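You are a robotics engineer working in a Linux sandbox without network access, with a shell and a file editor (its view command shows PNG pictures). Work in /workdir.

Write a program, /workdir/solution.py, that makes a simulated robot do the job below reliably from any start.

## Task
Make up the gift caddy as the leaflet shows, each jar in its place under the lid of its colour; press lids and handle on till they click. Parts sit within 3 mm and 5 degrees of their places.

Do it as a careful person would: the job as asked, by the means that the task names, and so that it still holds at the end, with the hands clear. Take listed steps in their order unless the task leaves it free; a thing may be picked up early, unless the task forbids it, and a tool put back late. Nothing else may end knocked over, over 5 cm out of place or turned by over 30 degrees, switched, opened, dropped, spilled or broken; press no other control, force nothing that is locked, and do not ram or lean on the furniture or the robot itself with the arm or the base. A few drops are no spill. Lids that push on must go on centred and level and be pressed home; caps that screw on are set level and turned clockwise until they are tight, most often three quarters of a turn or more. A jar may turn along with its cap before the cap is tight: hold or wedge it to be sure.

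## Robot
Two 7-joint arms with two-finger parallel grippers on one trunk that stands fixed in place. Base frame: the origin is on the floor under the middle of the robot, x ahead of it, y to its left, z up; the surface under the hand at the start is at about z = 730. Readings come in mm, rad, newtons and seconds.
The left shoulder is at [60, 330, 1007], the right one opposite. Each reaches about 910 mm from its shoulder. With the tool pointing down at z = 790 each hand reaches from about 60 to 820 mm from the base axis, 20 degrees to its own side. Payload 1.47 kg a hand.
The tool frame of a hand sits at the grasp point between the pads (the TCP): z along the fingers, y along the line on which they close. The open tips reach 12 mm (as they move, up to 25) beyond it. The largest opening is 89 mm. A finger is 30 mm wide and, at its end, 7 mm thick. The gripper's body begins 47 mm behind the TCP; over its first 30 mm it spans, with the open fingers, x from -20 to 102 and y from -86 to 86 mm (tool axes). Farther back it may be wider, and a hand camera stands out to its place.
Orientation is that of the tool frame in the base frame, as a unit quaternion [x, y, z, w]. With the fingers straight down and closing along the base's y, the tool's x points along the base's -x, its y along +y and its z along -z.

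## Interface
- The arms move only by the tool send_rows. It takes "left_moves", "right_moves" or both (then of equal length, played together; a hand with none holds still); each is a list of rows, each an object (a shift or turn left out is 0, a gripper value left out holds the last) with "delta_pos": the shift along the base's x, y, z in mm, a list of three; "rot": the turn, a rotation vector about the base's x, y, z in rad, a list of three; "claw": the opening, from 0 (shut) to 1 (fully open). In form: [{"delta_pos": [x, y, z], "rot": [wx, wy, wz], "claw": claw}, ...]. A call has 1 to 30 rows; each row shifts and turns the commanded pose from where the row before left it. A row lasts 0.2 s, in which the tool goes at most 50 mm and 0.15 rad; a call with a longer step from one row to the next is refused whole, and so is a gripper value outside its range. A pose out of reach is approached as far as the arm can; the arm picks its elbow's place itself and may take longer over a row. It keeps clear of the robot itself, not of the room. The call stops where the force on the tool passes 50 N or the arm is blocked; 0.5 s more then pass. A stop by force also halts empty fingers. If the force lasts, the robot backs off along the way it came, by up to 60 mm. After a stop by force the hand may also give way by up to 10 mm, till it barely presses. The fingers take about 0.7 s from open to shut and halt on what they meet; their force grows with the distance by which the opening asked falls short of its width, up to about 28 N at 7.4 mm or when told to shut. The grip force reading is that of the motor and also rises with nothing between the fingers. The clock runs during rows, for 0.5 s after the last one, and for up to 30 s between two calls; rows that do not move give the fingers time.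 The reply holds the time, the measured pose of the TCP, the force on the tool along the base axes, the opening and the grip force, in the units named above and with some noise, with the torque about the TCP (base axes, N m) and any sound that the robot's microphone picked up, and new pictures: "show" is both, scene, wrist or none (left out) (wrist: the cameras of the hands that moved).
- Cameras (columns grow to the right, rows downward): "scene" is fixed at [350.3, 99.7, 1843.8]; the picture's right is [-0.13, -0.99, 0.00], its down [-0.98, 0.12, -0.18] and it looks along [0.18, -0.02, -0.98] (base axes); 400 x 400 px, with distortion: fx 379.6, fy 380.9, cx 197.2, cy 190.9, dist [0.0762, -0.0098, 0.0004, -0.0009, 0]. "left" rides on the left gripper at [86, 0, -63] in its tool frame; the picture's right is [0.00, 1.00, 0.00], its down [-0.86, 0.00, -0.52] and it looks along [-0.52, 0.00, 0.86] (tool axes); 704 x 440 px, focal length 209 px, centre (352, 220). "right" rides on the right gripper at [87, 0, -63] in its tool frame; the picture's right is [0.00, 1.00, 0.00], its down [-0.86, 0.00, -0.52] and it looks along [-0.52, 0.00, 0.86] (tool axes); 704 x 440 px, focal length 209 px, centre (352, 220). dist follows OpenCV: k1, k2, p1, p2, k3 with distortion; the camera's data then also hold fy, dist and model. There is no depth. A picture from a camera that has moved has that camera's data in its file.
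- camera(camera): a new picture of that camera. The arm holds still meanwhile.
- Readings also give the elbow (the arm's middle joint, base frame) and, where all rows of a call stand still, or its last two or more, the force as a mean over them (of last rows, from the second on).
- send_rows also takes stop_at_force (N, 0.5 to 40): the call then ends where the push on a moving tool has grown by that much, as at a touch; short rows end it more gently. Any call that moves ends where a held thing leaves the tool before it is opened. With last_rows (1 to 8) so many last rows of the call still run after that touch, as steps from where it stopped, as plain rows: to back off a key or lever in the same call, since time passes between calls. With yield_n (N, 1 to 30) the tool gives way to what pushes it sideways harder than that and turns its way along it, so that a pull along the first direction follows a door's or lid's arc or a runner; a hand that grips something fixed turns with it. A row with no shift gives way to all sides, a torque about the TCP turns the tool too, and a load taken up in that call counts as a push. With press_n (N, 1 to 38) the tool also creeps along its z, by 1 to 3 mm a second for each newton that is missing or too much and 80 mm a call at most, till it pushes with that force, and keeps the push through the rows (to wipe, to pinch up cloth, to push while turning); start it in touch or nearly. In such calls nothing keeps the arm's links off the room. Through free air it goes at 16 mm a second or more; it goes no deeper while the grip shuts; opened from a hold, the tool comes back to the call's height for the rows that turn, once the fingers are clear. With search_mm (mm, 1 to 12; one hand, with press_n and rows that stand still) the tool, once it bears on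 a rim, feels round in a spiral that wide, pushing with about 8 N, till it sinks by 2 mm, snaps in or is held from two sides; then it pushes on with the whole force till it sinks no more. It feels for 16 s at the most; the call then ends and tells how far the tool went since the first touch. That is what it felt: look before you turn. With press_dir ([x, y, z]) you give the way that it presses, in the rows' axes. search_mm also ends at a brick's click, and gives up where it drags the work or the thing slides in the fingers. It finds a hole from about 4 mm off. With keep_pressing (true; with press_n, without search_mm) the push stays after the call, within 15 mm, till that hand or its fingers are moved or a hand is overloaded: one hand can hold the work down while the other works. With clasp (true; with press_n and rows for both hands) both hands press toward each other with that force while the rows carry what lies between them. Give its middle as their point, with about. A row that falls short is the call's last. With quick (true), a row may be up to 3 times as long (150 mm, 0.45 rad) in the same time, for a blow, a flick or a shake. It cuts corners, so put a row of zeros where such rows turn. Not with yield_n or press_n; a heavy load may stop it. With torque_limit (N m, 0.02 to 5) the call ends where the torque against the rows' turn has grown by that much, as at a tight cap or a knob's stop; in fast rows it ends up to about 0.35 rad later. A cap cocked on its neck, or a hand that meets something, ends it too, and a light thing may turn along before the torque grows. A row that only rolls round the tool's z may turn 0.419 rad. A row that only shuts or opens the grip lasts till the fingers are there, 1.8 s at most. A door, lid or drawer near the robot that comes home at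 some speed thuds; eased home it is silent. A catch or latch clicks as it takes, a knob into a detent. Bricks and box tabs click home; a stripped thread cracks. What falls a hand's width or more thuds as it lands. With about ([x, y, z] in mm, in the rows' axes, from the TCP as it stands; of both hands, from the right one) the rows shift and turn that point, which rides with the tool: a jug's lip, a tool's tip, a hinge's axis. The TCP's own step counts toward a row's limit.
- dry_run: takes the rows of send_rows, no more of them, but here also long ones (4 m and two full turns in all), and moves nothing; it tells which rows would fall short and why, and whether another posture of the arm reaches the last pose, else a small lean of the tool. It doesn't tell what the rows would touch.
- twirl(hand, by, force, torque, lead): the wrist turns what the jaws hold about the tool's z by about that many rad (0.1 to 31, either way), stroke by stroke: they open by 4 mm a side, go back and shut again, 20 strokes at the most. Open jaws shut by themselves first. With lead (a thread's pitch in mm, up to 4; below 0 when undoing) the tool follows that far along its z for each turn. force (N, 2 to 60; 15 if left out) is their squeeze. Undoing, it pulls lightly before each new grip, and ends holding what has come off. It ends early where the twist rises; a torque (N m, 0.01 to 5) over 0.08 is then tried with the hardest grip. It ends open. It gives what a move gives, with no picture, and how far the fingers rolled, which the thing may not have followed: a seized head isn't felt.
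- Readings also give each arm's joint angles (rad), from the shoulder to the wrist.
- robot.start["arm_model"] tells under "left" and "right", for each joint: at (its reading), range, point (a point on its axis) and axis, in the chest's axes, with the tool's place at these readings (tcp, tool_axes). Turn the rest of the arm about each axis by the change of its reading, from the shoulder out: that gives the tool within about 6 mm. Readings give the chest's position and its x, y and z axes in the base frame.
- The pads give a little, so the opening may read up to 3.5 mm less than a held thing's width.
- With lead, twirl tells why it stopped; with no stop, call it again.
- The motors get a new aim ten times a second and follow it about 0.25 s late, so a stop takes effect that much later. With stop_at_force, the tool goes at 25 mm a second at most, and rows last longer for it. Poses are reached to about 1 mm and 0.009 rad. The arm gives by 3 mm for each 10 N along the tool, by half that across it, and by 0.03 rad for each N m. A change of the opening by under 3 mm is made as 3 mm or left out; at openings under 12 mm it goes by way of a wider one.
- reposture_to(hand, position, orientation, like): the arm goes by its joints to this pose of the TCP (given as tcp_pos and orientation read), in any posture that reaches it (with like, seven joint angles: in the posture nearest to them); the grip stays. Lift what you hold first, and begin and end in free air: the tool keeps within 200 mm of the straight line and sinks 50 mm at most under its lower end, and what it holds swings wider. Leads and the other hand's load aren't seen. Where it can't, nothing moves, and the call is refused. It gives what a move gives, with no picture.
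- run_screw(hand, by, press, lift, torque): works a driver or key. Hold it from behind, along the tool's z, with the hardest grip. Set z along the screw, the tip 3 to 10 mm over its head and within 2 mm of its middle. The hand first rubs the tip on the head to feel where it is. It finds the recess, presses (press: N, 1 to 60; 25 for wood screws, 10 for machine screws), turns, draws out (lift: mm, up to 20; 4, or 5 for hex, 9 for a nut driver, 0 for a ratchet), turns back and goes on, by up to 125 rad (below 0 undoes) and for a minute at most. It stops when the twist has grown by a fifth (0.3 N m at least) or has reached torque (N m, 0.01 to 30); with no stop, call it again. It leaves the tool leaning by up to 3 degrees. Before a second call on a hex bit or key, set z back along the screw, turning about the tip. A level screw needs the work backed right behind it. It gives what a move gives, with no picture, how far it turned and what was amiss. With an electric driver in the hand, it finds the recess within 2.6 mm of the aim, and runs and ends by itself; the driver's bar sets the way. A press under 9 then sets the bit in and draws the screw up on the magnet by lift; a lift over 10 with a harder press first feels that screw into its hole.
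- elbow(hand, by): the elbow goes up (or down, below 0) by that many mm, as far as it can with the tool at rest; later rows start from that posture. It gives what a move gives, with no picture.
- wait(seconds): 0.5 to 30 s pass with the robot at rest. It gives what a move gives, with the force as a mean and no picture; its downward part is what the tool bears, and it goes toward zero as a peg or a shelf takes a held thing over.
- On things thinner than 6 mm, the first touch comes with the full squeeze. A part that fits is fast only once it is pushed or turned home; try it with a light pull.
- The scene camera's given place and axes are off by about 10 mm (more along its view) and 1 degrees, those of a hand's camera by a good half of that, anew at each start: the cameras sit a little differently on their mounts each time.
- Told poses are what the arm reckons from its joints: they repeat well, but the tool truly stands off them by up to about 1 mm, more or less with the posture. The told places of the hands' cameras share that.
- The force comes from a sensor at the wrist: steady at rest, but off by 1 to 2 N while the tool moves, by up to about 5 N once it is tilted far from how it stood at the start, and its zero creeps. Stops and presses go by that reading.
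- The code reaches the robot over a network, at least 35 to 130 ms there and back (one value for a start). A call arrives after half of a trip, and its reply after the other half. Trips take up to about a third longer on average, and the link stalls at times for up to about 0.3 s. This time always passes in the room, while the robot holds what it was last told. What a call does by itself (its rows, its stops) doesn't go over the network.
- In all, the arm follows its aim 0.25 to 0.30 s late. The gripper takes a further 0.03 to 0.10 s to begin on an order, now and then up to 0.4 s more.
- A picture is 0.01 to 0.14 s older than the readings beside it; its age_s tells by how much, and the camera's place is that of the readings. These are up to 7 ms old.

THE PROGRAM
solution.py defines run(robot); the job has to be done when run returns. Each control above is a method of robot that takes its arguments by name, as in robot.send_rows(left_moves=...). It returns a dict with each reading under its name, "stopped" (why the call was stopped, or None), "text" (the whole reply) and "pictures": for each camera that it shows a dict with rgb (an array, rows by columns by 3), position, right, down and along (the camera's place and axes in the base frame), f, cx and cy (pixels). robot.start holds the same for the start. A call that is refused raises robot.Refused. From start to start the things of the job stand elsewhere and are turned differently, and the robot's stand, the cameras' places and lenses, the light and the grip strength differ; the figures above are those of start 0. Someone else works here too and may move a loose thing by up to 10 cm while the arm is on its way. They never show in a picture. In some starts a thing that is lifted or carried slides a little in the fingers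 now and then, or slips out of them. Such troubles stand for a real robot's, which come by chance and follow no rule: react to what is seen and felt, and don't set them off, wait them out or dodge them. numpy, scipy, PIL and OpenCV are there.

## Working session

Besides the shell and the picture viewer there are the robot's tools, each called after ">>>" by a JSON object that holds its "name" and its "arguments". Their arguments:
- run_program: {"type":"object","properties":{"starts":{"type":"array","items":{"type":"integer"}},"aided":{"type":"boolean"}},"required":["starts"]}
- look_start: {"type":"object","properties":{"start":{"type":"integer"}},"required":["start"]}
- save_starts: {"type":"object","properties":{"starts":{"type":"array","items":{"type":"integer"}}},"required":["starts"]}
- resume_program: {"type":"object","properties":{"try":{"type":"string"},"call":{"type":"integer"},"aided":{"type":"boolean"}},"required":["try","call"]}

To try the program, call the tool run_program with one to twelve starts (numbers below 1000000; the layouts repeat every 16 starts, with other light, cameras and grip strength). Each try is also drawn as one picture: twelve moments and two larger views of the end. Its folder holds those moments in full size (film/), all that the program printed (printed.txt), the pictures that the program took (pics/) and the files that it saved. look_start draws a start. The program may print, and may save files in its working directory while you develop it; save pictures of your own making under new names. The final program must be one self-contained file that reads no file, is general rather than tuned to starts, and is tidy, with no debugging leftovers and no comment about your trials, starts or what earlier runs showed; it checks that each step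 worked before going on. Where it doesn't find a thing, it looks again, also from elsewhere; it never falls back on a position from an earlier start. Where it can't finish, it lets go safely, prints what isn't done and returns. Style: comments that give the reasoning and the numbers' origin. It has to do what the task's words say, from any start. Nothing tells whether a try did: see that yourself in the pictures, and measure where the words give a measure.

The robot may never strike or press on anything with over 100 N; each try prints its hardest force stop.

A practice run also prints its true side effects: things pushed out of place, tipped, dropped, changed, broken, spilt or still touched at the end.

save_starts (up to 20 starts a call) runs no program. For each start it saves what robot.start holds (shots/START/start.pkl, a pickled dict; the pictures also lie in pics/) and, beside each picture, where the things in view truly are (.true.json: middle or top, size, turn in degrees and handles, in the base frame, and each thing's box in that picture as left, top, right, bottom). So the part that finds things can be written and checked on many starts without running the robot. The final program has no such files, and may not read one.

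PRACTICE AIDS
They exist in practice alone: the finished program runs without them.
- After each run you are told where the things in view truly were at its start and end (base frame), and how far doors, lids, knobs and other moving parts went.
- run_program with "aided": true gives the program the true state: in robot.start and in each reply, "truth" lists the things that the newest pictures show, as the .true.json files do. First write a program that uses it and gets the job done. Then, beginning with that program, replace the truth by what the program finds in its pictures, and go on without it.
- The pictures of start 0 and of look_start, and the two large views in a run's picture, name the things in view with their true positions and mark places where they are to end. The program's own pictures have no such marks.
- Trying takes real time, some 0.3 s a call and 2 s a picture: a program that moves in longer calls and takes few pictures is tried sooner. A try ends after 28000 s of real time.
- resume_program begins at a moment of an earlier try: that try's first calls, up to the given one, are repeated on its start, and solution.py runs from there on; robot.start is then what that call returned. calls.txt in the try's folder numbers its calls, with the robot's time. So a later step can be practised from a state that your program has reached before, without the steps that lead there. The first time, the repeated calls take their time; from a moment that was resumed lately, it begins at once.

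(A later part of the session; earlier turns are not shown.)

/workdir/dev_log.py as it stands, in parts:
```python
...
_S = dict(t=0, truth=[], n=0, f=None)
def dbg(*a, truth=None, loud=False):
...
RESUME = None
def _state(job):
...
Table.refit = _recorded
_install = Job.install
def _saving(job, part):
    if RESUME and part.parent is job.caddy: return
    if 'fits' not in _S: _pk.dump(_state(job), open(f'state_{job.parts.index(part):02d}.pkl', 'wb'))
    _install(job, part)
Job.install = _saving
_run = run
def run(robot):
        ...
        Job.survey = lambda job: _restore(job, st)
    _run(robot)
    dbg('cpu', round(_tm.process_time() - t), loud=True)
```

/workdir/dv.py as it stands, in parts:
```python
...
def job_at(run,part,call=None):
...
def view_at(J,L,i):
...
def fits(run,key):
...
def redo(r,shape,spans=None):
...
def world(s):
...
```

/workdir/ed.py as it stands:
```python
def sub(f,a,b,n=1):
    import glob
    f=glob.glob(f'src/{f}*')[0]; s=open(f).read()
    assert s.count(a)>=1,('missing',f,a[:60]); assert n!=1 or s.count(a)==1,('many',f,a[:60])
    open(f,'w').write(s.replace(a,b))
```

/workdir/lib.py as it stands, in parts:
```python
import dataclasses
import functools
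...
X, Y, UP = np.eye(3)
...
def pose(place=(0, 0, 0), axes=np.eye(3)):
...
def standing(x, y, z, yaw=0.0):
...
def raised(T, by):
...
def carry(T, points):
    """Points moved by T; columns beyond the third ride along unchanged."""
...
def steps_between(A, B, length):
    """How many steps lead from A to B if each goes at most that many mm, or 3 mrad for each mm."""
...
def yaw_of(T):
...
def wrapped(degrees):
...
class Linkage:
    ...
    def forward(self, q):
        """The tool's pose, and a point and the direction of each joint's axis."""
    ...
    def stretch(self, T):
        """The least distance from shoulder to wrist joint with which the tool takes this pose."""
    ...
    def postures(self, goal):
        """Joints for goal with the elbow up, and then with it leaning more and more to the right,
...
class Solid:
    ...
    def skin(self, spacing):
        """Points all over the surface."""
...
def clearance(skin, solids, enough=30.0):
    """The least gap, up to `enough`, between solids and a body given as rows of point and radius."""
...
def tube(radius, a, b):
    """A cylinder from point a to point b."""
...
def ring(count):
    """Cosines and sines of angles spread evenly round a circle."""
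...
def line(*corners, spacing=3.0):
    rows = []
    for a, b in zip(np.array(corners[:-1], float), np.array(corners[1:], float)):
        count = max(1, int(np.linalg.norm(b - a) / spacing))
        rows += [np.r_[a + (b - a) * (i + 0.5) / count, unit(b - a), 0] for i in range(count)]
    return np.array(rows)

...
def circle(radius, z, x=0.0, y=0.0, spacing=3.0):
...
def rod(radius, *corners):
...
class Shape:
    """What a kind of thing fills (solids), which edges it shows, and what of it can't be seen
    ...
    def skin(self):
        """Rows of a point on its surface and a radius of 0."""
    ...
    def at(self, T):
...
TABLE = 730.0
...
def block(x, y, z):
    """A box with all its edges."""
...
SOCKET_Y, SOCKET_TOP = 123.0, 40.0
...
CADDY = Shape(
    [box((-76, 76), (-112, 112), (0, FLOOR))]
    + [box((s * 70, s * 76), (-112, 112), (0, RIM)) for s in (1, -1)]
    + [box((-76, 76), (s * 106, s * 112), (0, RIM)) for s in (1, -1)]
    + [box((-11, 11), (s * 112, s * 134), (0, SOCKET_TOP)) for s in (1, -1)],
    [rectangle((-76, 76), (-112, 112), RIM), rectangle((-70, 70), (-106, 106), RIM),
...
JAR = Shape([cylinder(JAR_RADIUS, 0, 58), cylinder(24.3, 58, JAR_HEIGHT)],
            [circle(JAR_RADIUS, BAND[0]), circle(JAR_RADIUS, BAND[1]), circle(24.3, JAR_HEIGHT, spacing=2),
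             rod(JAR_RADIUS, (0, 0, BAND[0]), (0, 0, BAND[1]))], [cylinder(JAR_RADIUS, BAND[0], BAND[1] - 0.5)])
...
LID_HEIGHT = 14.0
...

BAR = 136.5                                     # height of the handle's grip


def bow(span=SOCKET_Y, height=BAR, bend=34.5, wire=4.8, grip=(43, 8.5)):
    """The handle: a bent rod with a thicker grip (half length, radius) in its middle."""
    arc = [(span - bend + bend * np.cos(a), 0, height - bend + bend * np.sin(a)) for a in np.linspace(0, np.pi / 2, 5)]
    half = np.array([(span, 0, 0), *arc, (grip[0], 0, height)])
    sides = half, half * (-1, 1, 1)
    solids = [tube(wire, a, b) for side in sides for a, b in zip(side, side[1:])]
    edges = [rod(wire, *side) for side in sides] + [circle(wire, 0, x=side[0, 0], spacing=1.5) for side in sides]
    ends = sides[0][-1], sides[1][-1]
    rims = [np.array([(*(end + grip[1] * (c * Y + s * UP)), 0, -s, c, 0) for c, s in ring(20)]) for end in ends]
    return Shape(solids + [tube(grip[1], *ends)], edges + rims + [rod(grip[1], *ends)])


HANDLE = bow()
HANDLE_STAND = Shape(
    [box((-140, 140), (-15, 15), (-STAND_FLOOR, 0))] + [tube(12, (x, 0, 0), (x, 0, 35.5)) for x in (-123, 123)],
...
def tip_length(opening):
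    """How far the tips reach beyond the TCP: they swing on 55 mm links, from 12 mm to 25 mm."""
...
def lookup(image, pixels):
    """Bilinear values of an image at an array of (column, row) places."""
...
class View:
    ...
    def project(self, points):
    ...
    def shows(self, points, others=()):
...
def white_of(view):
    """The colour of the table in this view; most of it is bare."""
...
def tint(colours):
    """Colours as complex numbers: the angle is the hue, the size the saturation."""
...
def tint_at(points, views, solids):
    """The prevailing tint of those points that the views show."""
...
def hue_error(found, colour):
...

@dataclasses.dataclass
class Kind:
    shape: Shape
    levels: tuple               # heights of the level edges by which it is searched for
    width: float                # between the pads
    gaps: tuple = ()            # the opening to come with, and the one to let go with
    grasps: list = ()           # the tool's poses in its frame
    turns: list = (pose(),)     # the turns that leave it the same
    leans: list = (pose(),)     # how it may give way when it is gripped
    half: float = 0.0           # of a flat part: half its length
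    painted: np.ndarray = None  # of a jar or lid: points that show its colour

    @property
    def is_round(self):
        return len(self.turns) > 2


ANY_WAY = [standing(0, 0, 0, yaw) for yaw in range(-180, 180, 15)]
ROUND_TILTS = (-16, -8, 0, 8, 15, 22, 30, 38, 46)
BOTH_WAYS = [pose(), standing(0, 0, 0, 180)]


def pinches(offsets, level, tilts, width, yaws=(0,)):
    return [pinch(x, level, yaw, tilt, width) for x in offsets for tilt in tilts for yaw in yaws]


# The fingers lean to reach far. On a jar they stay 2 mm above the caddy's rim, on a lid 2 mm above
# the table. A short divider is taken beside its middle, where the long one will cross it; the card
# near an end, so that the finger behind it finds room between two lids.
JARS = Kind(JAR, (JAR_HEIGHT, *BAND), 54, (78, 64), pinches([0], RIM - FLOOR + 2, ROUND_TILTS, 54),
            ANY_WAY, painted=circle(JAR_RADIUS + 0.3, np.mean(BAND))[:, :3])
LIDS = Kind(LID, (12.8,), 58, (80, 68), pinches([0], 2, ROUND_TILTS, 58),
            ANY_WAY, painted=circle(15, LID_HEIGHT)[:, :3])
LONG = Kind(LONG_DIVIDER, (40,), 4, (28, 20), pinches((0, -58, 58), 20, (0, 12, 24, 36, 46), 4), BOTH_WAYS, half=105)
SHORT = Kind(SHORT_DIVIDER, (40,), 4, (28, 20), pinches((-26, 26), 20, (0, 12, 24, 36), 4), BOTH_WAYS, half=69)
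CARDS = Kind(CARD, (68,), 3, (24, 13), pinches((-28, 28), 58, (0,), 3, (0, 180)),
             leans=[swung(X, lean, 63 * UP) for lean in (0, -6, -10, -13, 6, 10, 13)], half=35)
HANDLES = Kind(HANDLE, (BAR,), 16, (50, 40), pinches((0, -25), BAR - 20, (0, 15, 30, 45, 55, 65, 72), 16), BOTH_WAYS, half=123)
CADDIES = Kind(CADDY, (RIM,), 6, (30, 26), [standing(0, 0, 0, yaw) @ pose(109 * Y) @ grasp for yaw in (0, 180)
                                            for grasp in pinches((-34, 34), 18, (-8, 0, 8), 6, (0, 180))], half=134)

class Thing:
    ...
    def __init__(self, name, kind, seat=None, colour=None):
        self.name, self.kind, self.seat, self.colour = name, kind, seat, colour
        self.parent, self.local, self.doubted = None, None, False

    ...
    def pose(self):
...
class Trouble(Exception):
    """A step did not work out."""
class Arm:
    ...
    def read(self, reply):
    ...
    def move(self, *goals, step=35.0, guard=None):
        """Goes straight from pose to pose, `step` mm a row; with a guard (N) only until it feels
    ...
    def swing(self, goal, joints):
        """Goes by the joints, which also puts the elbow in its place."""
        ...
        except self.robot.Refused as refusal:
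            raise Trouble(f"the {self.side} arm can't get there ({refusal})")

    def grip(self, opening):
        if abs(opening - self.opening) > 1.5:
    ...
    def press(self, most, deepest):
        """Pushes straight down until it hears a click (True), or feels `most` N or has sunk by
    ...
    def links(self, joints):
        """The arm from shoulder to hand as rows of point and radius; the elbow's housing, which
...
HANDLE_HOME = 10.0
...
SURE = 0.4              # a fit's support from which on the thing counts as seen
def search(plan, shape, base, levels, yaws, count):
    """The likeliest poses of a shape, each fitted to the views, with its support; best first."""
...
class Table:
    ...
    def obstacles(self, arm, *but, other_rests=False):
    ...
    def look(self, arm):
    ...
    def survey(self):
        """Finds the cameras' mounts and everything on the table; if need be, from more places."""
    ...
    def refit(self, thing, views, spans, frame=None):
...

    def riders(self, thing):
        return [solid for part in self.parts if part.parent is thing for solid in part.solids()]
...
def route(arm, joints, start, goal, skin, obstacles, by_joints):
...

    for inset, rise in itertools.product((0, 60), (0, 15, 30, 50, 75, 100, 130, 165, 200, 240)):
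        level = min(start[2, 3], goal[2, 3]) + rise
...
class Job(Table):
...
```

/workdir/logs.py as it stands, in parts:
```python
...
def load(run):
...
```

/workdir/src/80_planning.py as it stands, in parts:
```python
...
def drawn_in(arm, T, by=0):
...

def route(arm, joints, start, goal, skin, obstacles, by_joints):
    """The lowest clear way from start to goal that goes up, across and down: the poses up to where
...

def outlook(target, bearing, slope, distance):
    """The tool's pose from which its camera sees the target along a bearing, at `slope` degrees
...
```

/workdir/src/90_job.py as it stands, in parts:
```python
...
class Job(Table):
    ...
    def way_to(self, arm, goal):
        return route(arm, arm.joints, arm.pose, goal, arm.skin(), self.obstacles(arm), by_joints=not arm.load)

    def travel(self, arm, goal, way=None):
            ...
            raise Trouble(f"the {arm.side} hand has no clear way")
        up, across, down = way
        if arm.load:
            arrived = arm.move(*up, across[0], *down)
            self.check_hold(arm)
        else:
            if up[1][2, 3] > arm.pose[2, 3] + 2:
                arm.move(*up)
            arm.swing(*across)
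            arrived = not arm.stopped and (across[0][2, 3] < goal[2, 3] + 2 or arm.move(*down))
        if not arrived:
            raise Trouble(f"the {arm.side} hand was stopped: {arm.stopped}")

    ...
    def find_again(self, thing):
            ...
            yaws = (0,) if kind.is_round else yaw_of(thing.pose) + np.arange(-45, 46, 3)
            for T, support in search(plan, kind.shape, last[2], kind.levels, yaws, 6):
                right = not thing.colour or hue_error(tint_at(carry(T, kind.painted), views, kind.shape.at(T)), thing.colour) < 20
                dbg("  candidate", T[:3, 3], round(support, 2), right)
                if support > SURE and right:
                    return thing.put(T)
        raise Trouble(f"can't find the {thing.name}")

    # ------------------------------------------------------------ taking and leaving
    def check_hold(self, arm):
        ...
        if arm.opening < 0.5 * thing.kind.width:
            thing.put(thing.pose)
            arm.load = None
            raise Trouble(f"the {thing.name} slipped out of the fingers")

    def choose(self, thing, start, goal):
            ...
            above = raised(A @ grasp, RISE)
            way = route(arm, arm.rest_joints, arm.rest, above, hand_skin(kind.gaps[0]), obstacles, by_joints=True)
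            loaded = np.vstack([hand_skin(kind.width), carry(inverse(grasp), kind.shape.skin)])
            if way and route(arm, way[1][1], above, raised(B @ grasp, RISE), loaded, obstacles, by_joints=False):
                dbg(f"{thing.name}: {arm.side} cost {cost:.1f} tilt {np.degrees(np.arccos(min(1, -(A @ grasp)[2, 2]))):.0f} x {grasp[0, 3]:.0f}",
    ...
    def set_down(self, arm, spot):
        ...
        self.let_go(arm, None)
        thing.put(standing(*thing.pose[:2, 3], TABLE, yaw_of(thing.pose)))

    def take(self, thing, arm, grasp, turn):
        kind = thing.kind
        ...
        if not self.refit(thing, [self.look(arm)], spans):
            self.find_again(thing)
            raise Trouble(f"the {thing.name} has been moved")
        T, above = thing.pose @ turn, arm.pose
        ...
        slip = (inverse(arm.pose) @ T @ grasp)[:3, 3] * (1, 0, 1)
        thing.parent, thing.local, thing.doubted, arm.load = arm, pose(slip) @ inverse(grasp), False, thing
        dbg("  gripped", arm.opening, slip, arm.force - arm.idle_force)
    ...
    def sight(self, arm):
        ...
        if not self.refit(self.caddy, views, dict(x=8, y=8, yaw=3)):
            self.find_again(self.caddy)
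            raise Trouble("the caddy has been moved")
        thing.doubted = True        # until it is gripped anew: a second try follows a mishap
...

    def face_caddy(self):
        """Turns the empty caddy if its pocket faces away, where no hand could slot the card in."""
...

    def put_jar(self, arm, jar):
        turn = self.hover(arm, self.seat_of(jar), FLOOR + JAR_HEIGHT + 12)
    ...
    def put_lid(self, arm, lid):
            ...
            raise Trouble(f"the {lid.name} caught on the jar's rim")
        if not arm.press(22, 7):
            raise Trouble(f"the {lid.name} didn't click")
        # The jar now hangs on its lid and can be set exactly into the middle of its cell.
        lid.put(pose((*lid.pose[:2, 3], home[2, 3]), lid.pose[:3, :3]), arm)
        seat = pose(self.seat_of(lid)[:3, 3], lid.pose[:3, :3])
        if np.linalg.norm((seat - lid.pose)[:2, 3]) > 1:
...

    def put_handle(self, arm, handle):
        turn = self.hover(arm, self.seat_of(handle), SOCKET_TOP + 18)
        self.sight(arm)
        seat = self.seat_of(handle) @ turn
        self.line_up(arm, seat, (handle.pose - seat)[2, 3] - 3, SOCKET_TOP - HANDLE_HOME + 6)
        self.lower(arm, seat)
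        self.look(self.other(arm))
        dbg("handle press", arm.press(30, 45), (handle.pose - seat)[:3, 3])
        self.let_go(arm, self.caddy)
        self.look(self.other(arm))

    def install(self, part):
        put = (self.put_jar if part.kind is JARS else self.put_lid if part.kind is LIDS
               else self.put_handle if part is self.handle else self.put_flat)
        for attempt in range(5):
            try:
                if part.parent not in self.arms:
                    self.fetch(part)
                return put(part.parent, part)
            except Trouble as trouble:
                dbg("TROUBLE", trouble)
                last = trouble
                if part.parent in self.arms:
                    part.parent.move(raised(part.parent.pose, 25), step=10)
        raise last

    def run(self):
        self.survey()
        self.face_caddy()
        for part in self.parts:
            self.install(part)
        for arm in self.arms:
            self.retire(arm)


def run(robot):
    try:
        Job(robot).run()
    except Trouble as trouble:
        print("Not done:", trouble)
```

View /workdir/v/a.png

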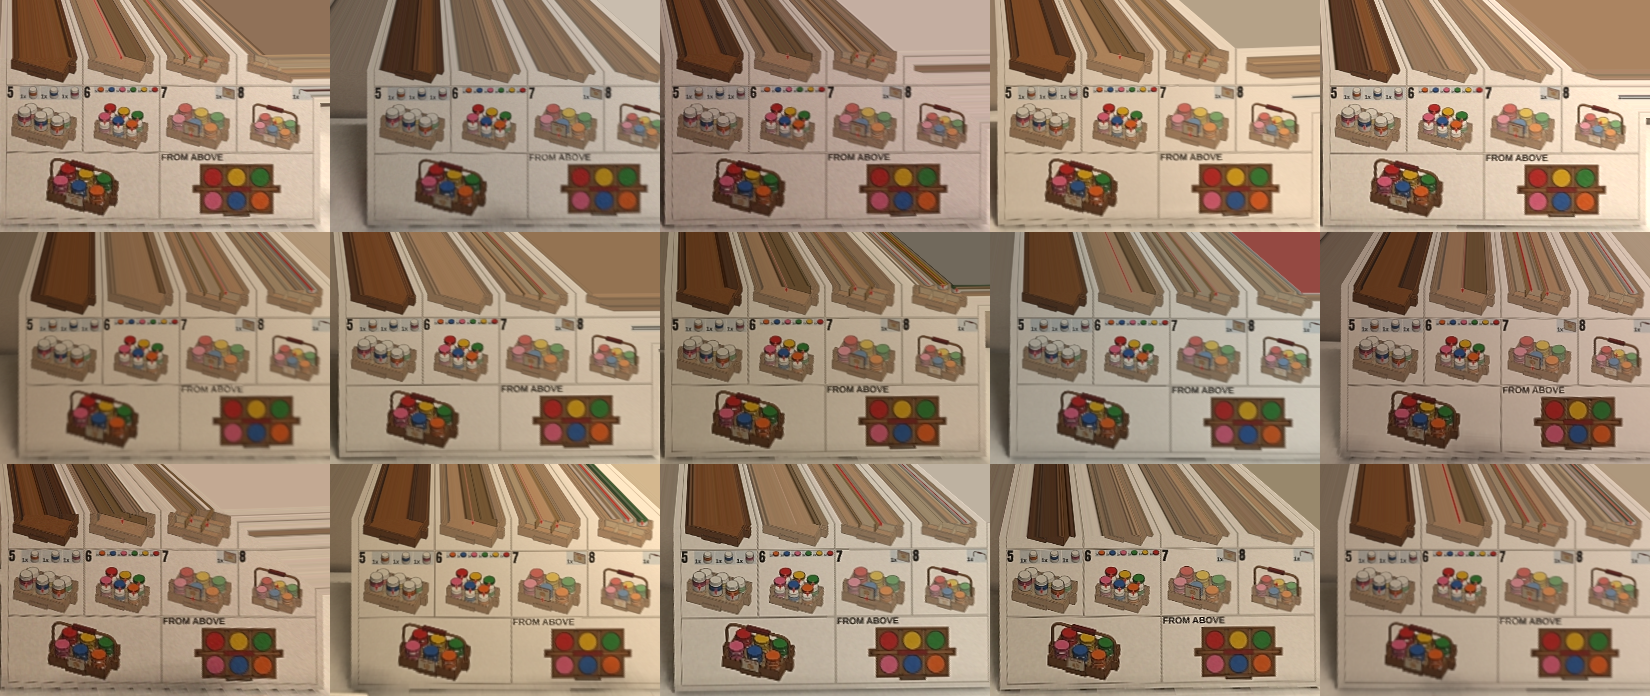

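```bash
cd /workdir && cat > t_tmp.py <<'E'
from dv import *
J,L=job_at('016_start5',4)
ims=[]
for i in range(119,142):
    if isinstance(L[i][2],dict) and L[i][2].get('pictures'):
        v=view_at(J,L,i); T=standing(669.5,378.3,730); P=carry(T,JARS.painted); ok=v.shows(P,JAR.at(T))
        t=tint(lookup(v.smooth,v.project(P))/white_of(v))[ok]
        print(i,ok.sum(),white_of(v),np.degrees(np.angle(tint_at(P,[v],JAR.at(T)))).round(),np.degrees(np.angle(t)).round()[::2])
        ims.append(draw(v,[(JAR,T)],size=250,pad=35,dots=False))
grid(ims[:6],6,'b')
E
python t_tmp.py
```

```text
120 29 [137.3 120.9 101.3] 47.0 [47. 47. 48. 47. 48. 48. 47. 46. 42. 47. 36. 42. 44. 46. 48.]
123 21 [150.3 132.8 109.7] 38.0 [37. 36. 35. 38. 42. 38. 40. 35. 37. 21. 36.]
125 20 [129.8 111.1  92.9] 90.0 [123.  46.  65. 141. 135.  69.  72. 136. 177.  83.]
128 29 [144.8 127.6 104.4] 46.0 [47. 48. 48. 48. 48. 48. 47. 45. 41. 32. 32. 40. 44. 47. 47.]
131 21 [150.  132.5 108.4] 36.0 [ 35.  32.  36.  34.  34.  37.  41.  35. -47. -43.  12.]
133 20 [126.5 109.2  90.3] 101.0 [ 121.   33.   26. -178.  100.   49.   53.  144. -167.  140.]
136 29 [135.5 118.8  96.8] 47.0 [47. 48. 48. 47. 49. 48. 48. 46. 41. 32. 33. 41. 45. 47. 48.]
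139 21 [153.3 135.6 111.6] 34.0 [31. 36. 33. 37. 38. 35. 40. 32. 12. 24. 31.]
141 20 [125.  107.9  89.7] 79.0 [  92.   47.   33.   45.   95.   47.   59.  110. -164.  114.]
```

```bash
cd /workdir && cat > t_tmp.py <<'E'
from dv import *
def bow2(span=123, height=136.5, bend=34.5, wire=4.8, grip=(43, 8)):
    arc = [(span - bend + bend * np.cos(a), 0, height - bend + bend * np.sin(a)) for a in np.linspace(0, np.pi / 2, 5)]
    half = np.array([(span, 0, 0), *arc, (grip[0], 0, height)])
    sides = half, half * (-1, 1, 1)
    solids = [tube(wire, a, b) for side in sides for a, b in zip(side, side[1:])]
    edges = [rod(wire, *side) for side in sides] + [circle(wire, 0, x=side[0, 0], spacing=1.5) for side in sides]
    return Shape(solids,edges)+block((-grip[0],grip[0]),(-grip[1],grip[1]),(height-grip[1],height+grip[1]))
F=[r for s in(1,5,7,8) for r in fits(f'016_start{s}','handle')]
F=[r for r in F if len(r['spans'])!=6]
for nm,sh in [('round',HANDLE)]+[(f'sq{h} {g}',bow2(height=h,grip=g)) for h in(135.5,136.5,137.5) for g in((43,8),(45,8),(43,7.5))]:
    o=[redo(r,sh) for r in F]; print(nm,np.round([x[1] for x in o],2)*100,np.mean([x[1] for x in o]).round(3),np.array([x[0][2,3]-r['T'][2,3] for x,r in zip(o,F)])[1::2])
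r=F[1]; T=redo(r,bow2())[0]
grid([draw(v,[(bow2(),T)],size=700,others=r['others']) for v in r['views']],2)
E
python t_tmp.py
```

```text
round [63. 78. 64. 64. 60. 79. 76. 68.] 0.691 [-1.1  0.1 -1.5 -1.3]
sq135.5 (43, 8) [69. 73. 74. 56. 62. 74. 72. 66.] 0.682 [ 0.1  1.4 -0.5  0.1]
sq135.5 (45, 8) [76. 71. 75. 55. 49. 71. 72. 65.] 0.668 [ 0.1  1.4 -0.3  0.1]
sq135.5 (43, 7.5) [77. 71. 78. 60. 58. 74. 68. 61.] 0.685 [ 0.1  1.8 -0.5 -0.4]
sq136.5 (43, 8) [72. 72. 72. 54. 57. 75. 72. 66.] 0.674 [-0.9  0.4 -1.4 -0.7]
sq136.5 (45, 8) [73. 71. 70. 56. 46. 70. 69. 65.] 0.651 [-0.9 -1.1 -1.1 -0.7]
sq136.5 (43, 7.5) [79. 73. 78. 58. 58. 74. 70. 60.] 0.686 [-0.8  0.4 -1.5 -1.6]
sq137.5 (43, 8) [71. 73. 70. 53. 53. 74. 64. 63.] 0.651 [-1.9 -0.5 -2.5 -1.9]
sq137.5 (45, 8) [66. 72. 68. 52. 43. 74. 60. 57.] 0.616 [-1.9 -1.6 -2.3 -2.5]
sq137.5 (43, 7.5) [82. 72. 79. 53. 57. 76. 70. 58.] 0.684 [-1.9 -0.8 -2.4 -2.4]
```

View /workdir/v/a.png

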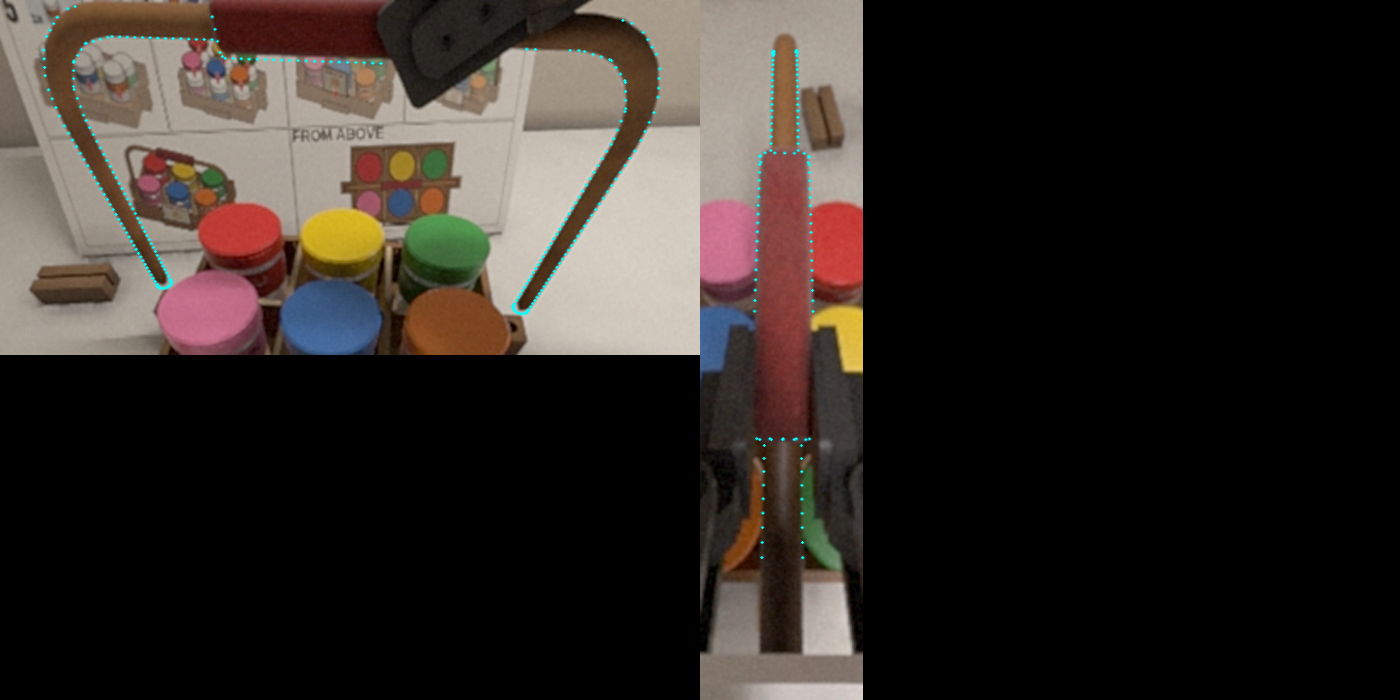

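```bash
cd /workdir && cat > t_tmp.py <<'E'
from ed import sub
sub('35','BAR = 136.5 ','BAR = 135.5 ')
sub('35','''def bow(span=SOCKET_Y, height=BAR, bend=34.5, wire=4.8, grip=(43, 8.5)):
    """The handle: a bent rod with a thicker grip (half length, radius) in its middle."""
    arc = [(span - bend + bend * np.cos(a), 0, height - bend + bend * np.sin(a)) for a in np.linspace(0, np.pi / 2, 5)]
    half = np.array([(span, 0, 0), *arc, (grip[0], 0, height)])
''','''def bow(bend=34.5, wire=4.8):
    """The handle's two bent rods, each from a foot up and over to the grip."""
    arc = [(SOCKET_Y - bend + bend * np.cos(a), 0, BAR - bend + bend * np.sin(a)) for a in np.linspace(0, np.pi / 2, 5)]
    half = np.array([(SOCKET_Y, 0, 0), *arc, (43, 0, BAR)])
''')
sub('35','''    ends = sides[0][-1], sides[1][-1]
    rims = [np.array([(*(end + grip[1] * (c * Y + s * UP)), 0, -s, c, 0) for c, s in ring(20)]) for end in ends]
    return Shape(solids + [tube(grip[1], *ends)], edges + rims + [rod(grip[1], *ends)])


HANDLE = bow()
''','''    return Shape(solids, edges)


HANDLE = bow() + block((-43, 43), (-7.7, 7.7), (BAR - 7.7, BAR + 7.7))
''')
sub('65','BAR - 20,','BAR - 19,')
sub('65','pinches((-34, 34), 18, (-8, 0, 8), 6, (0, 180))','pinches((-34, 34), 18, (-8, -4, 0, 4, 8), 6, (0, 180))')
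sub('65','self.parent, self.local, self.doubted = None, None, False','''self.parent, self.local, self.origin = None, None, None
        self.lost = self.doubted = False''')
sub('80','itertools.product((0, 60), (0, 15,','itertools.product((0, 60, 130), (0, 15,')
sub('90','''            for T, support in search(plan, kind.shape, last[2], kind.levels, yaws, 6):
                right = not thing.colour or hue_error(tint_at(carry(T, kind.painted), views, kind.shape.at(T)), thing.colour) < 20
                dbg("  candidate", T[:3, 3], round(support, 2), right)
                if support > SURE and right:
                    return thing.put(T)
''','''            for T, support in search(plan, kind.shape, last[2], kind.levels, yaws, 6):
                right = not thing.colour or self.has_colour(thing, T, views)
                dbg("  candidate", T[:3, 3], round(support, 2), right)
                if support > SURE and right:
                    thing.lost = False
                    return thing.put(T)
''')
sub('75','''    def riders(self''','''    def has_colour(self, thing, T, views):
        """Whether the views show the colour of a jar or lid where they would if it stood at T."""
        found = tint_at(carry(T, thing.kind.painted), views, thing.kind.shape.at(T) + self.solids(thing))
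        return abs(found) > 0.15 and hue_error(found, thing.colour) < 20

    def riders(self''')
sub('90','''            thing.put(thing.pose)
            arm.load = None
            raise''','''            thing.put(pose((*thing.pose[:2, 3], thing.origin[2, 3]), thing.origin[:3, :3]))
            arm.load, thing.lost = None, True
            raise''')
sub('90','''            self.find_again(thing)
            raise Trouble(f"the {thing.name} has been moved")''','''            thing.lost = True
            raise Trouble(f"the {thing.name} has been moved")''')
sub('90','''        thing.parent, thing.local, thing.doubted, arm.load = arm,''','''        thing.origin = thing.pose
        thing.parent, thing.local, thing.doubted, arm.load = arm,''')
sub('90','''            self.find_again(self.caddy)
            raise Trouble("the caddy has been moved")''','''            self.caddy.lost = True
            raise Trouble("the caddy has been moved")''')
sub('90','''        thing.put(standing(*thing.pose[:2, 3], TABLE, yaw_of(thing.pose)))
''','''        thing.put(standing(*thing.pose[:2, 3], TABLE, yaw_of(thing.pose)))
        thing.lost = not self.refit(thing, [self.look(arm)], dict(x=8, y=8, yaw=3))
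''')
s=open('src/90_job.py').read()
a=s.index('    def face_caddy'); b=s.index('    def put_jar')
s=s[:a]+'''    def turn_caddy(self, home):
        """Takes the caddy and sets it down near its home, facing the robot as nearly as one
        hand can manage. The handle goes in most easily with the caddy at -8 degrees."""
        caddy = self.caddy
        left = abs(wrapped(yaw_of(caddy.pose) + 8))
        yaws = [yaw for yaw in (-8, 0, -16, 8, -24, 16, 24, -156, 156, -164, 164) if abs(wrapped(yaw + 8)) < left - 5]
        for yaw, shift in itertools.product(yaws, itertools.product((-15, -30, 0), (0, 15, -15, 30))):
            goal = standing(*(home + shift), TABLE, yaw)
            clear = clearance(carry(goal, CADDY.skin), self.solids(caddy) + self.ground[:1]) > 10
            choice = clear and self.choose(caddy, caddy.pose, goal)
            if choice:
                dbg("caddy goal", shift, yaw)
                self.take(caddy, *choice)
                return self.set_down(choice[0], goal)
        raise Trouble("no hand can turn the caddy")

    def face_caddy(self):
        """Turns the empty caddy if its pocket faces away, where no hand could slot the card in.
        So far out an arm barely spans half a turn, so it may go by stages."""
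        home = self.caddy.pose[:2, 3]
        if abs(yaw_of(self.caddy.pose)) > 30:
            while not -20 < yaw_of(self.caddy.pose) < 5:
                self.persist(self.turn_caddy, home)

'''+s[b:]
a=s.index('    def put_handle')
s=s[:a]+'''    def put_handle(self, arm, handle):
        turn = self.hover(arm, self.seat_of(handle), SOCKET_TOP + 18)
        self.sight(arm)
        seat = self.seat_of(handle) @ turn
        self.line_up(arm, seat, (handle.pose - seat)[2, 3] - 3)
        # The sockets leave each leg 1 mm of play; if one lands on the rim, the hand feels around.
        for x, y, yaw in ((0, 0, 0), (1.4, 0, 0), (-1.4, 0, 0), (0, 1.4, 0), (0, -1.4, 0), (0, 0, 0.6), (0, 0, -0.6)):
            self.line_up(arm, seat @ standing(x, y, 0, yaw), SOCKET_TOP - HANDLE_HOME + 6)
            if self.lower(arm, seat @ standing(x, y, 0, yaw)) < 8:
                break
        else:
            raise Trouble("the handle doesn't go into its sockets")
        clicked = arm.press(22, 5)
        self.let_go(arm, self.caddy)
        handle.put(seat, self.caddy)
        if not clicked:
            self.push_home(arm, handle, BAR + 8)

    def push_home(self, arm, thing, top):
        """Presses on the middle of a thing's top with the shut fingertips, for a catch that takes
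        more than the pads' friction passes on."""
        axes = arm.pose[:3, :3]
        corner = (np.clip(-100 * axes[2, 0], -13, 13), 0, tip_length(0))
        touch = pose(carry(thing.pose, top * UP) - axes @ corner, axes)
        arm.grip(0)
        arm.move(raised(touch, 15), raised(touch, -4), step=3, guard=4)
        dbg("  tips on", (arm.pose - touch)[:3, 3], arm.force - arm.idle_force)
        clicked = arm.press(44, 8)
        arm.move(raised(touch, RISE))
        if not clicked:
            raise Trouble(f"the {thing.name} didn't click")

    def install(self, part):
        put = (self.put_jar if part.kind is JARS else self.put_lid if part.kind is LIDS
               else self.put_handle if part is self.handle else self.put_flat)
        if part.parent not in self.arms:
            self.fetch(part)
        put(part.parent, part)

    def persist(self, step, *how):
        """Tries a step up to six times; before each try it looks for whatever has gone astray."""
        for tries_left in range(5, -1, -1):
            try:
                for thing in [self.caddy] + self.parts:
                    if thing.lost:
                        self.find_again(thing)
                return step(*how)
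            except Trouble as trouble:
                dbg("TROUBLE", trouble)
                if not tries_left:
                    raise
                for arm in self.arms:
                    if arm.load:
                        arm.move(raised(arm.pose, 25), step=10)

    def stand_down(self):
        """Puts back what a hand still holds, as well as it can, and takes both hands away."""
        for arm in self.arms:
            with contextlib.suppress(Trouble):
                if arm.load:
                    with contextlib.suppress(Trouble):
                        self.hover(arm, arm.load.origin, 25)
                if arm.load:
                    self.lower(arm, raised(arm.load.pose, TABLE - arm.load.pose[2, 3]))
                    self.let_go(arm, None)
                self.retire(arm)

    def run(self):
        undone = list(self.parts)
        try:
            self.survey()
            self.face_caddy()
            while undone:
                self.persist(self.install, undone[0])
                undone.pop(0)
        except Trouble as trouble:
            print(f"Stopped: {trouble}. Not in place: {', '.join(part.name for part in undone)}.")
        self.stand_down()


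def run(robot):
    Job(robot).run()
'''
s=s.replace('''        if not arm.press(22, 7):
            raise Trouble(f"the {lid.name} didn't click")
''','''        if not arm.press(22, 7):
            self.let_go(arm, self.caddy)
            lid.put(home, self.caddy)
            return self.push_home(arm, lid, LID_HEIGHT)
''')
open('src/90_job.py','w').write(s)
sub('10','import dataclasses','import contextlib\nimport dataclasses')
E
python t_tmp.py; python - <<'E'
s=open('/workdir/dev_log.py').read()
s=s.replace('''_install = Job.install
def _saving(job, part):
    if RESUME and part.parent is job.caddy: return
    if 'fits' not in _S: _pk.dump(_state(job), open(f'state_{job.parts.index(part):02d}.pkl', 'wb'))
    _install(job, part)
Job.install = _saving''','''_persist = Job.persist
def _saving(job, step, *how):
    if step == job.install:
        part = how[0]
        if RESUME and part.parent is job.caddy: return
        if 'fits' not in _S: _pk.dump(_state(job), open(f'state_{job.parts.index(part):02d}.pkl', 'wb'))
    return _persist(job, step, *how)
Job.persist = _saving''')
s=s.replace("    _run(robot)\n","""    job = Job(robot); job.run()
    if _S['truth']:
        r = robot.camera(camera='scene'); _pk.dump(r.get('truth'), open('end_truth.pkl', 'wb'))
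""")
open('/workdir/dev_log.py','w').write(s)
E
python build.py dev; cat > t_tmp.py <<'E'
from dv import *
import time
for cy,cx,yaw in [(0,0,None),(0,0,180),(0,0,-167),(-38,20,180),(-38,0,170)]:
    J=world(2); c=J.caddy
    if yaw is not None: c.put(standing(c.pose[0,3]+cx,c.pose[1,3]+cy,730,yaw))
    print('==',c.pose[:2,3],yaw_of(c.pose)); t=time.time()
    J.take=lambda *a: None
    J.set_down=lambda arm,goal: c.put(goal)
    try: J.face_caddy()
    except Trouble as e: print(e)
    print(round(time.time()-t))
J,L=job_at('016_start4',4,116)
for a in J.arms: print(a.side,a.pose[:3,3],bool(J.way_to(a,a.rest)))
E
python t_tmp.py 2>&1 | cut -c1-150
```

```text
== [724.2  65.4] 167.1339934036886
   dbg caddy: left cost 14.1 tilt 0 x 34 yaw -13 -> -172
   dbg caddy goal (-15, 0) 8
   dbg caddy: left cost 3.1 tilt 0 x -34 yaw 8 -> -8
   dbg caddy goal (-15, 0) -8
7
== [724.2  65.4] 180.0
   dbg caddy: left cost 16.0 tilt 4 x -34 yaw -0 -> 180
   dbg caddy goal (-30, 30) 0
2
== [724.2  65.4] -167.0
   dbg caddy: left cost 14.3 tilt 0 x -34 yaw -167 -> -8
   dbg caddy goal (-15, 0) -8
1
== [744.2  27.4] 180.0
   dbg caddy: left cost 4.6 tilt 4 x 34 yaw -0 -> 24
   dbg caddy goal (-15, 0) -156
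   dbg caddy: left cost 15.3 tilt 4 x -34 yaw -156 -> -8
   dbg caddy goal (-30, 15) -8
4
== [724.2  27.4] 170.0
   dbg caddy: left cost 16.5 tilt 8 x 35 yaw -10 -> -164
   dbg caddy goal (-15, 30) 16
   dbg caddy: left cost 3.5 tilt 0 x -34 yaw 16 -> -8
   dbg caddy goal (-15, 0) -8
3
left [584.8 335.6 917.4] False
right [ 350.1 -320.1  980.1] True
```

```bash
cd /workdir && cat > t_tmp.py <<'E'
from dv import *
J,L=job_at('016_start4',4,116); arm=J.arms[0]
print(arm.joints, arm.linkage.forward(arm.joints)[1][3], arm.linkage.leftmost, J.fixtures[-1].T[1,3]-J.fixtures[-1].half[1], yaw_of(arm.pose), arm.pose[:3,2], arm.linkage.stretch(arm.pose))
ob=J.obstacles(arm)
print('rest',arm.rest_joints, clearance(arm.links(arm.rest_joints),ob), clearance(arm.links(arm.joints),ob))
for end in arm.linkage.postures(arm.rest):
    w=np.linspace(arm.joints,end,12)
    print(end,[round(clearance(arm.links(q),ob)) for q in w],[round(clearance(carry(arm.linkage.forward(q)[0],arm.skin()),ob)) for q in w])
for i in range(110,117): print(i,L[i][0],L[i][2].get('left_elbow'),L[i][2].get('left_joint angles'))
E
python t_tmp.py 2>&1 | cut -c1-220; grep -B8 -A3 "no clear" runs/016_start4/dbg.txt | head -30 | cut -c1-150
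```

```text
[ 1.1  0.6 -1.4  2.   1.1  1.2 -1.8] [ 184.1  211.4 1250.1] 326.0 496.0 -60.25732144157933 [ 0.2 -0.3 -0.9] 429.9224502783548
rest [-0.1 -0.8  0.2  2.7  0.1  1.1 -0.1] 30.0 30.0
[-0.1 -0.8  0.2  2.7  0.1  1.1 -0.1] [30, 22, 20, 25, 20, 1, -10, -14, -9, 4, 25, 30] [30, 24, 23, 30, 30, 30, 30, 30, 30, 30, 30, 30]
[-0.3 -0.9  0.3  2.7  0.3  1.1 -0.2] [30, 20, 17, 21, 17, 0, -7, -5, 6, 28, 30, 30] [30, 23, 21, 28, 30, 30, 30, 30, 30, 30, 30, 30]
[-0.5 -0.9  0.5  2.7  0.4  1.2 -0.4] [30, 18, 13, 16, 12, -1, -3, 6, 27, 30, 30, 30] [30, 21, 19, 25, 30, 30, 30, 30, 30, 30, 30, 30]
[-0.8 -1.   0.6  2.7  0.6  1.3 -0.5] [30, 15, 8, 9, 7, -2, 3, 22, 30, 30, 30, 30] [30, 18, 15, 21, 29, 30, 30, 30, 30, 30, 30, 30]
110 send_rows [-116.9, 299.0, 1245.2] [-0.131, -0.822, 0.143, 2.709, 0.126, 1.077, -0.073]
111 reposture_to [-116.9, 299.0, 1245.2] [-0.131, -0.822, 0.143, 2.709, 0.126, 1.077, -0.073]
112 reposture_to [48.1, 169.7, 1258.0] [-1.169, -0.588, 1.319, 2.433, 1.002, 0.667, -0.712]
113 send_rows [47.1, 171.1, 1258.1] [-1.168, -0.588, 1.319, 2.435, 1.002, 0.665, -0.712]
114 send_rows [47.1, 171.1, 1258.1] [-1.168, -0.588, 1.319, 2.435, 1.002, 0.665, -0.712]
115 reposture_to [184.0, 211.1, 1250.0] [1.07, 0.564, -1.403, 2.018, 1.063, 1.187, -1.85]
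116 send_rows [184.0, 211.1, 1250.0] [1.068, 0.562, -1.4, 2.018, 1.063, 1.187, -1.848]
106   230 yellow jar: right cost 10.9 tilt 38 x -8 yaw 45 -> 30
110   238   fit yellow jar: 0.05 [-4.9  6.4  0. ] [ 0.  0.  0.]  ERR [70.1 -8.8  0. ]
110   238 find again yellow jar
116   251   candidate [ 693.7  360.6  730. ] 0.7 False
116   251   candidate [ 602.9  332.3  730. ] 0.69 False
116   251   candidate [ 574.  239.  730.] 0.62 True
116   251 TROUBLE the yellow jar has been moved
116   251 yellow jar: right cost 10.9 tilt 38 x -8 yaw 45 -> 30
116   251 TROUBLE the left hand has no clear way
116   251 yellow jar: right cost 10.9 tilt 38 x -8 yaw 45 -> 30
116   251 TROUBLE the left hand has no clear way
116   251 yellow jar: right cost 10.9 tilt 38 x -8 yaw 45 -> 30
116   251 TROUBLE the left hand has no clear way
116   251 yellow jar: right cost 10.9 tilt 38 x -8 yaw 45 -> 30
116   251 TROUBLE the left hand has no clear way
116   251 cpu 31
```

```bash
cd /workdir && cat > t_tmp.py <<'E'
from ed import sub
s=open('src/80_planning.py').read()
a=s.index('def route('); b=s.index('def outlook')
s=s[:a]+'''@dataclasses.dataclass
class Way:
    up: list                # the poses up to where the hand crosses over
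    down: list              # the poses from where it has crossed
    joints: np.ndarray      # the arm's joints when it has crossed
    swings: bool            # whether it crosses by the joints rather than in a straight line


def route(arm, joints, start, goal, skin, obstacles, empty):
    """The lowest clear way from start to goal that goes up, across and down; None if there is none.
    An empty hand rather crosses by the joints, with more room since that way is less exactly known."""
    margin = 22 if empty else 9

    def gap(way):
        return min(clearance(carry(arm.linkage.forward(q)[0], skin), obstacles) for q in way)

    def room(way):
        return min(clearance(arm.links(q), obstacles) for q in way)

    def crossings(q, A, B):
        for end in arm.linkage.postures(B) if empty else ():
            yield True, list(np.linspace(q, end, int(np.abs(end - q).max() / 0.04) + 2))
        yield False, straight(arm, q, A, B)

    for inset, rise in itertools.product((0, 60, 130), (0, 15, 30, 50, 75, 100, 130, 165, 200, 240)):
        level = min(start[2, 3], goal[2, 3]) + rise
        up, down = ([raised(T, min(RISE, height)), drawn_in(arm, raised(T, height), inset)]
                    for T in (start, goal) for height in [max(0, level - T[2, 3])])
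        if min(clearance(carry(T, skin), obstacles) for T in (up[1], down[1])) < margin:
            continue
        lifting = straight(arm, joints, start, up[0])
        rising = lifting and straight(arm, lifting[-1], *up)
        for swings, crossing in crossings(rising[-1], up[1], down[1]) if rising else ():
            sinking = crossing and gap(crossing) > margin - 2 and straight(arm, crossing[-1], down[1], down[0])
            if (sinking and straight(arm, sinking[-1], down[0], goal) and gap(rising[1:] + sinking) > 0
                    and room(lifting + rising + crossing + sinking) > min(0, room([joints]) - 2)):
                return Way(up, [down[1], down[0], goal], crossing[-1], swings)
    return None


'''+s[b:]
s=s.replace('def crossings(q, A, B)','def choices(q, A, B)').replace('in crossings(rising','in choices(rising')
open('src/80_planning.py','w').write(s)
sub('90','by_joints=not arm.load','empty=not arm.load')
sub('90','by_joints=True','empty=True')
sub('90','route(arm, way[1][1], above, raised(B @ grasp, RISE), loaded, obstacles, by_joints=False)','route(arm, way.joints, above, raised(B @ grasp, RISE), loaded, obstacles, empty=False)')
sub('90','''        up, across, down = way
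        if arm.load:
            arrived = arm.move(*up, across[0], *down)
            self.check_hold(arm)
        else:
            if up[1][2, 3] > arm.pose[2, 3] + 2:
                arm.move(*up)
            arm.swing(*across)
            arrived = not arm.stopped and (across[0][2, 3] < goal[2, 3] + 2 or arm.move(*down))
        if not arrived:
''','''        if way.swings:
            arrived = arm.move(*way.up) and arm.swing(way.down[0], way.joints) and arm.move(*way.down[1:])
        else:
            arrived = arm.move(*way.up, *way.down)
        if arm.load:
            self.check_hold(arm)
        if not arrived:
''')
sub('70','''        rows = []
        for A, B in zip((self.pose, *goals), goals):
            count = steps_between(A, B, step)
''','''        if all(steps_between(self.pose, goal, 2.5) == 1 for goal in goals) and not guard:
            return True
        rows = []
        for A, B in zip((self.pose, *goals), goals):
            count = steps_between(A, B, step)
''')
sub('70','''            raise Trouble(f"the {self.side} arm can't get there ({refusal})")
''','''            raise Trouble(f"the {self.side} arm can't get there ({refusal})")
        return not self.stopped
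''')
E
python t_tmp.py; python build.py dev; cat > t_tmp.py <<'E'
from dv import *
J,L=job_at('016_start4',4,116)
for a in J.arms: w=J.way_to(a,a.rest); print(a.side,w.swings,w.joints)
print(J.arms[0].linkage.limits.T)
E
python t_tmp.py; grep -n "def sight" -A8 src/90_job.py | head -5
```

```text
left False [ 2.   1.3 -2.4  2.6  0.9  1.5 -0.8]
right True [ 0.  -0.8 -0.   2.7 -0.   1.1  0. ]
[[-3.1 -2.  -3.1 -0.1 -3.1 -1.7 -3.1]
 [ 3.1  2.1  3.1  3.2  3.1  3.1  3.1]]
197:    def sight(self, arm):
198-        """Looks where the caddy is now and how the load sits in the fingers. Gives the views."""
199-        thing, views = arm.load, [self.look(arm)]
200-        pads = arm.pose @ pose((0, 0, tip_length(thing.kind.width) - 8))
201-        slides = dict(x=10, z=10, pitch=8)
```

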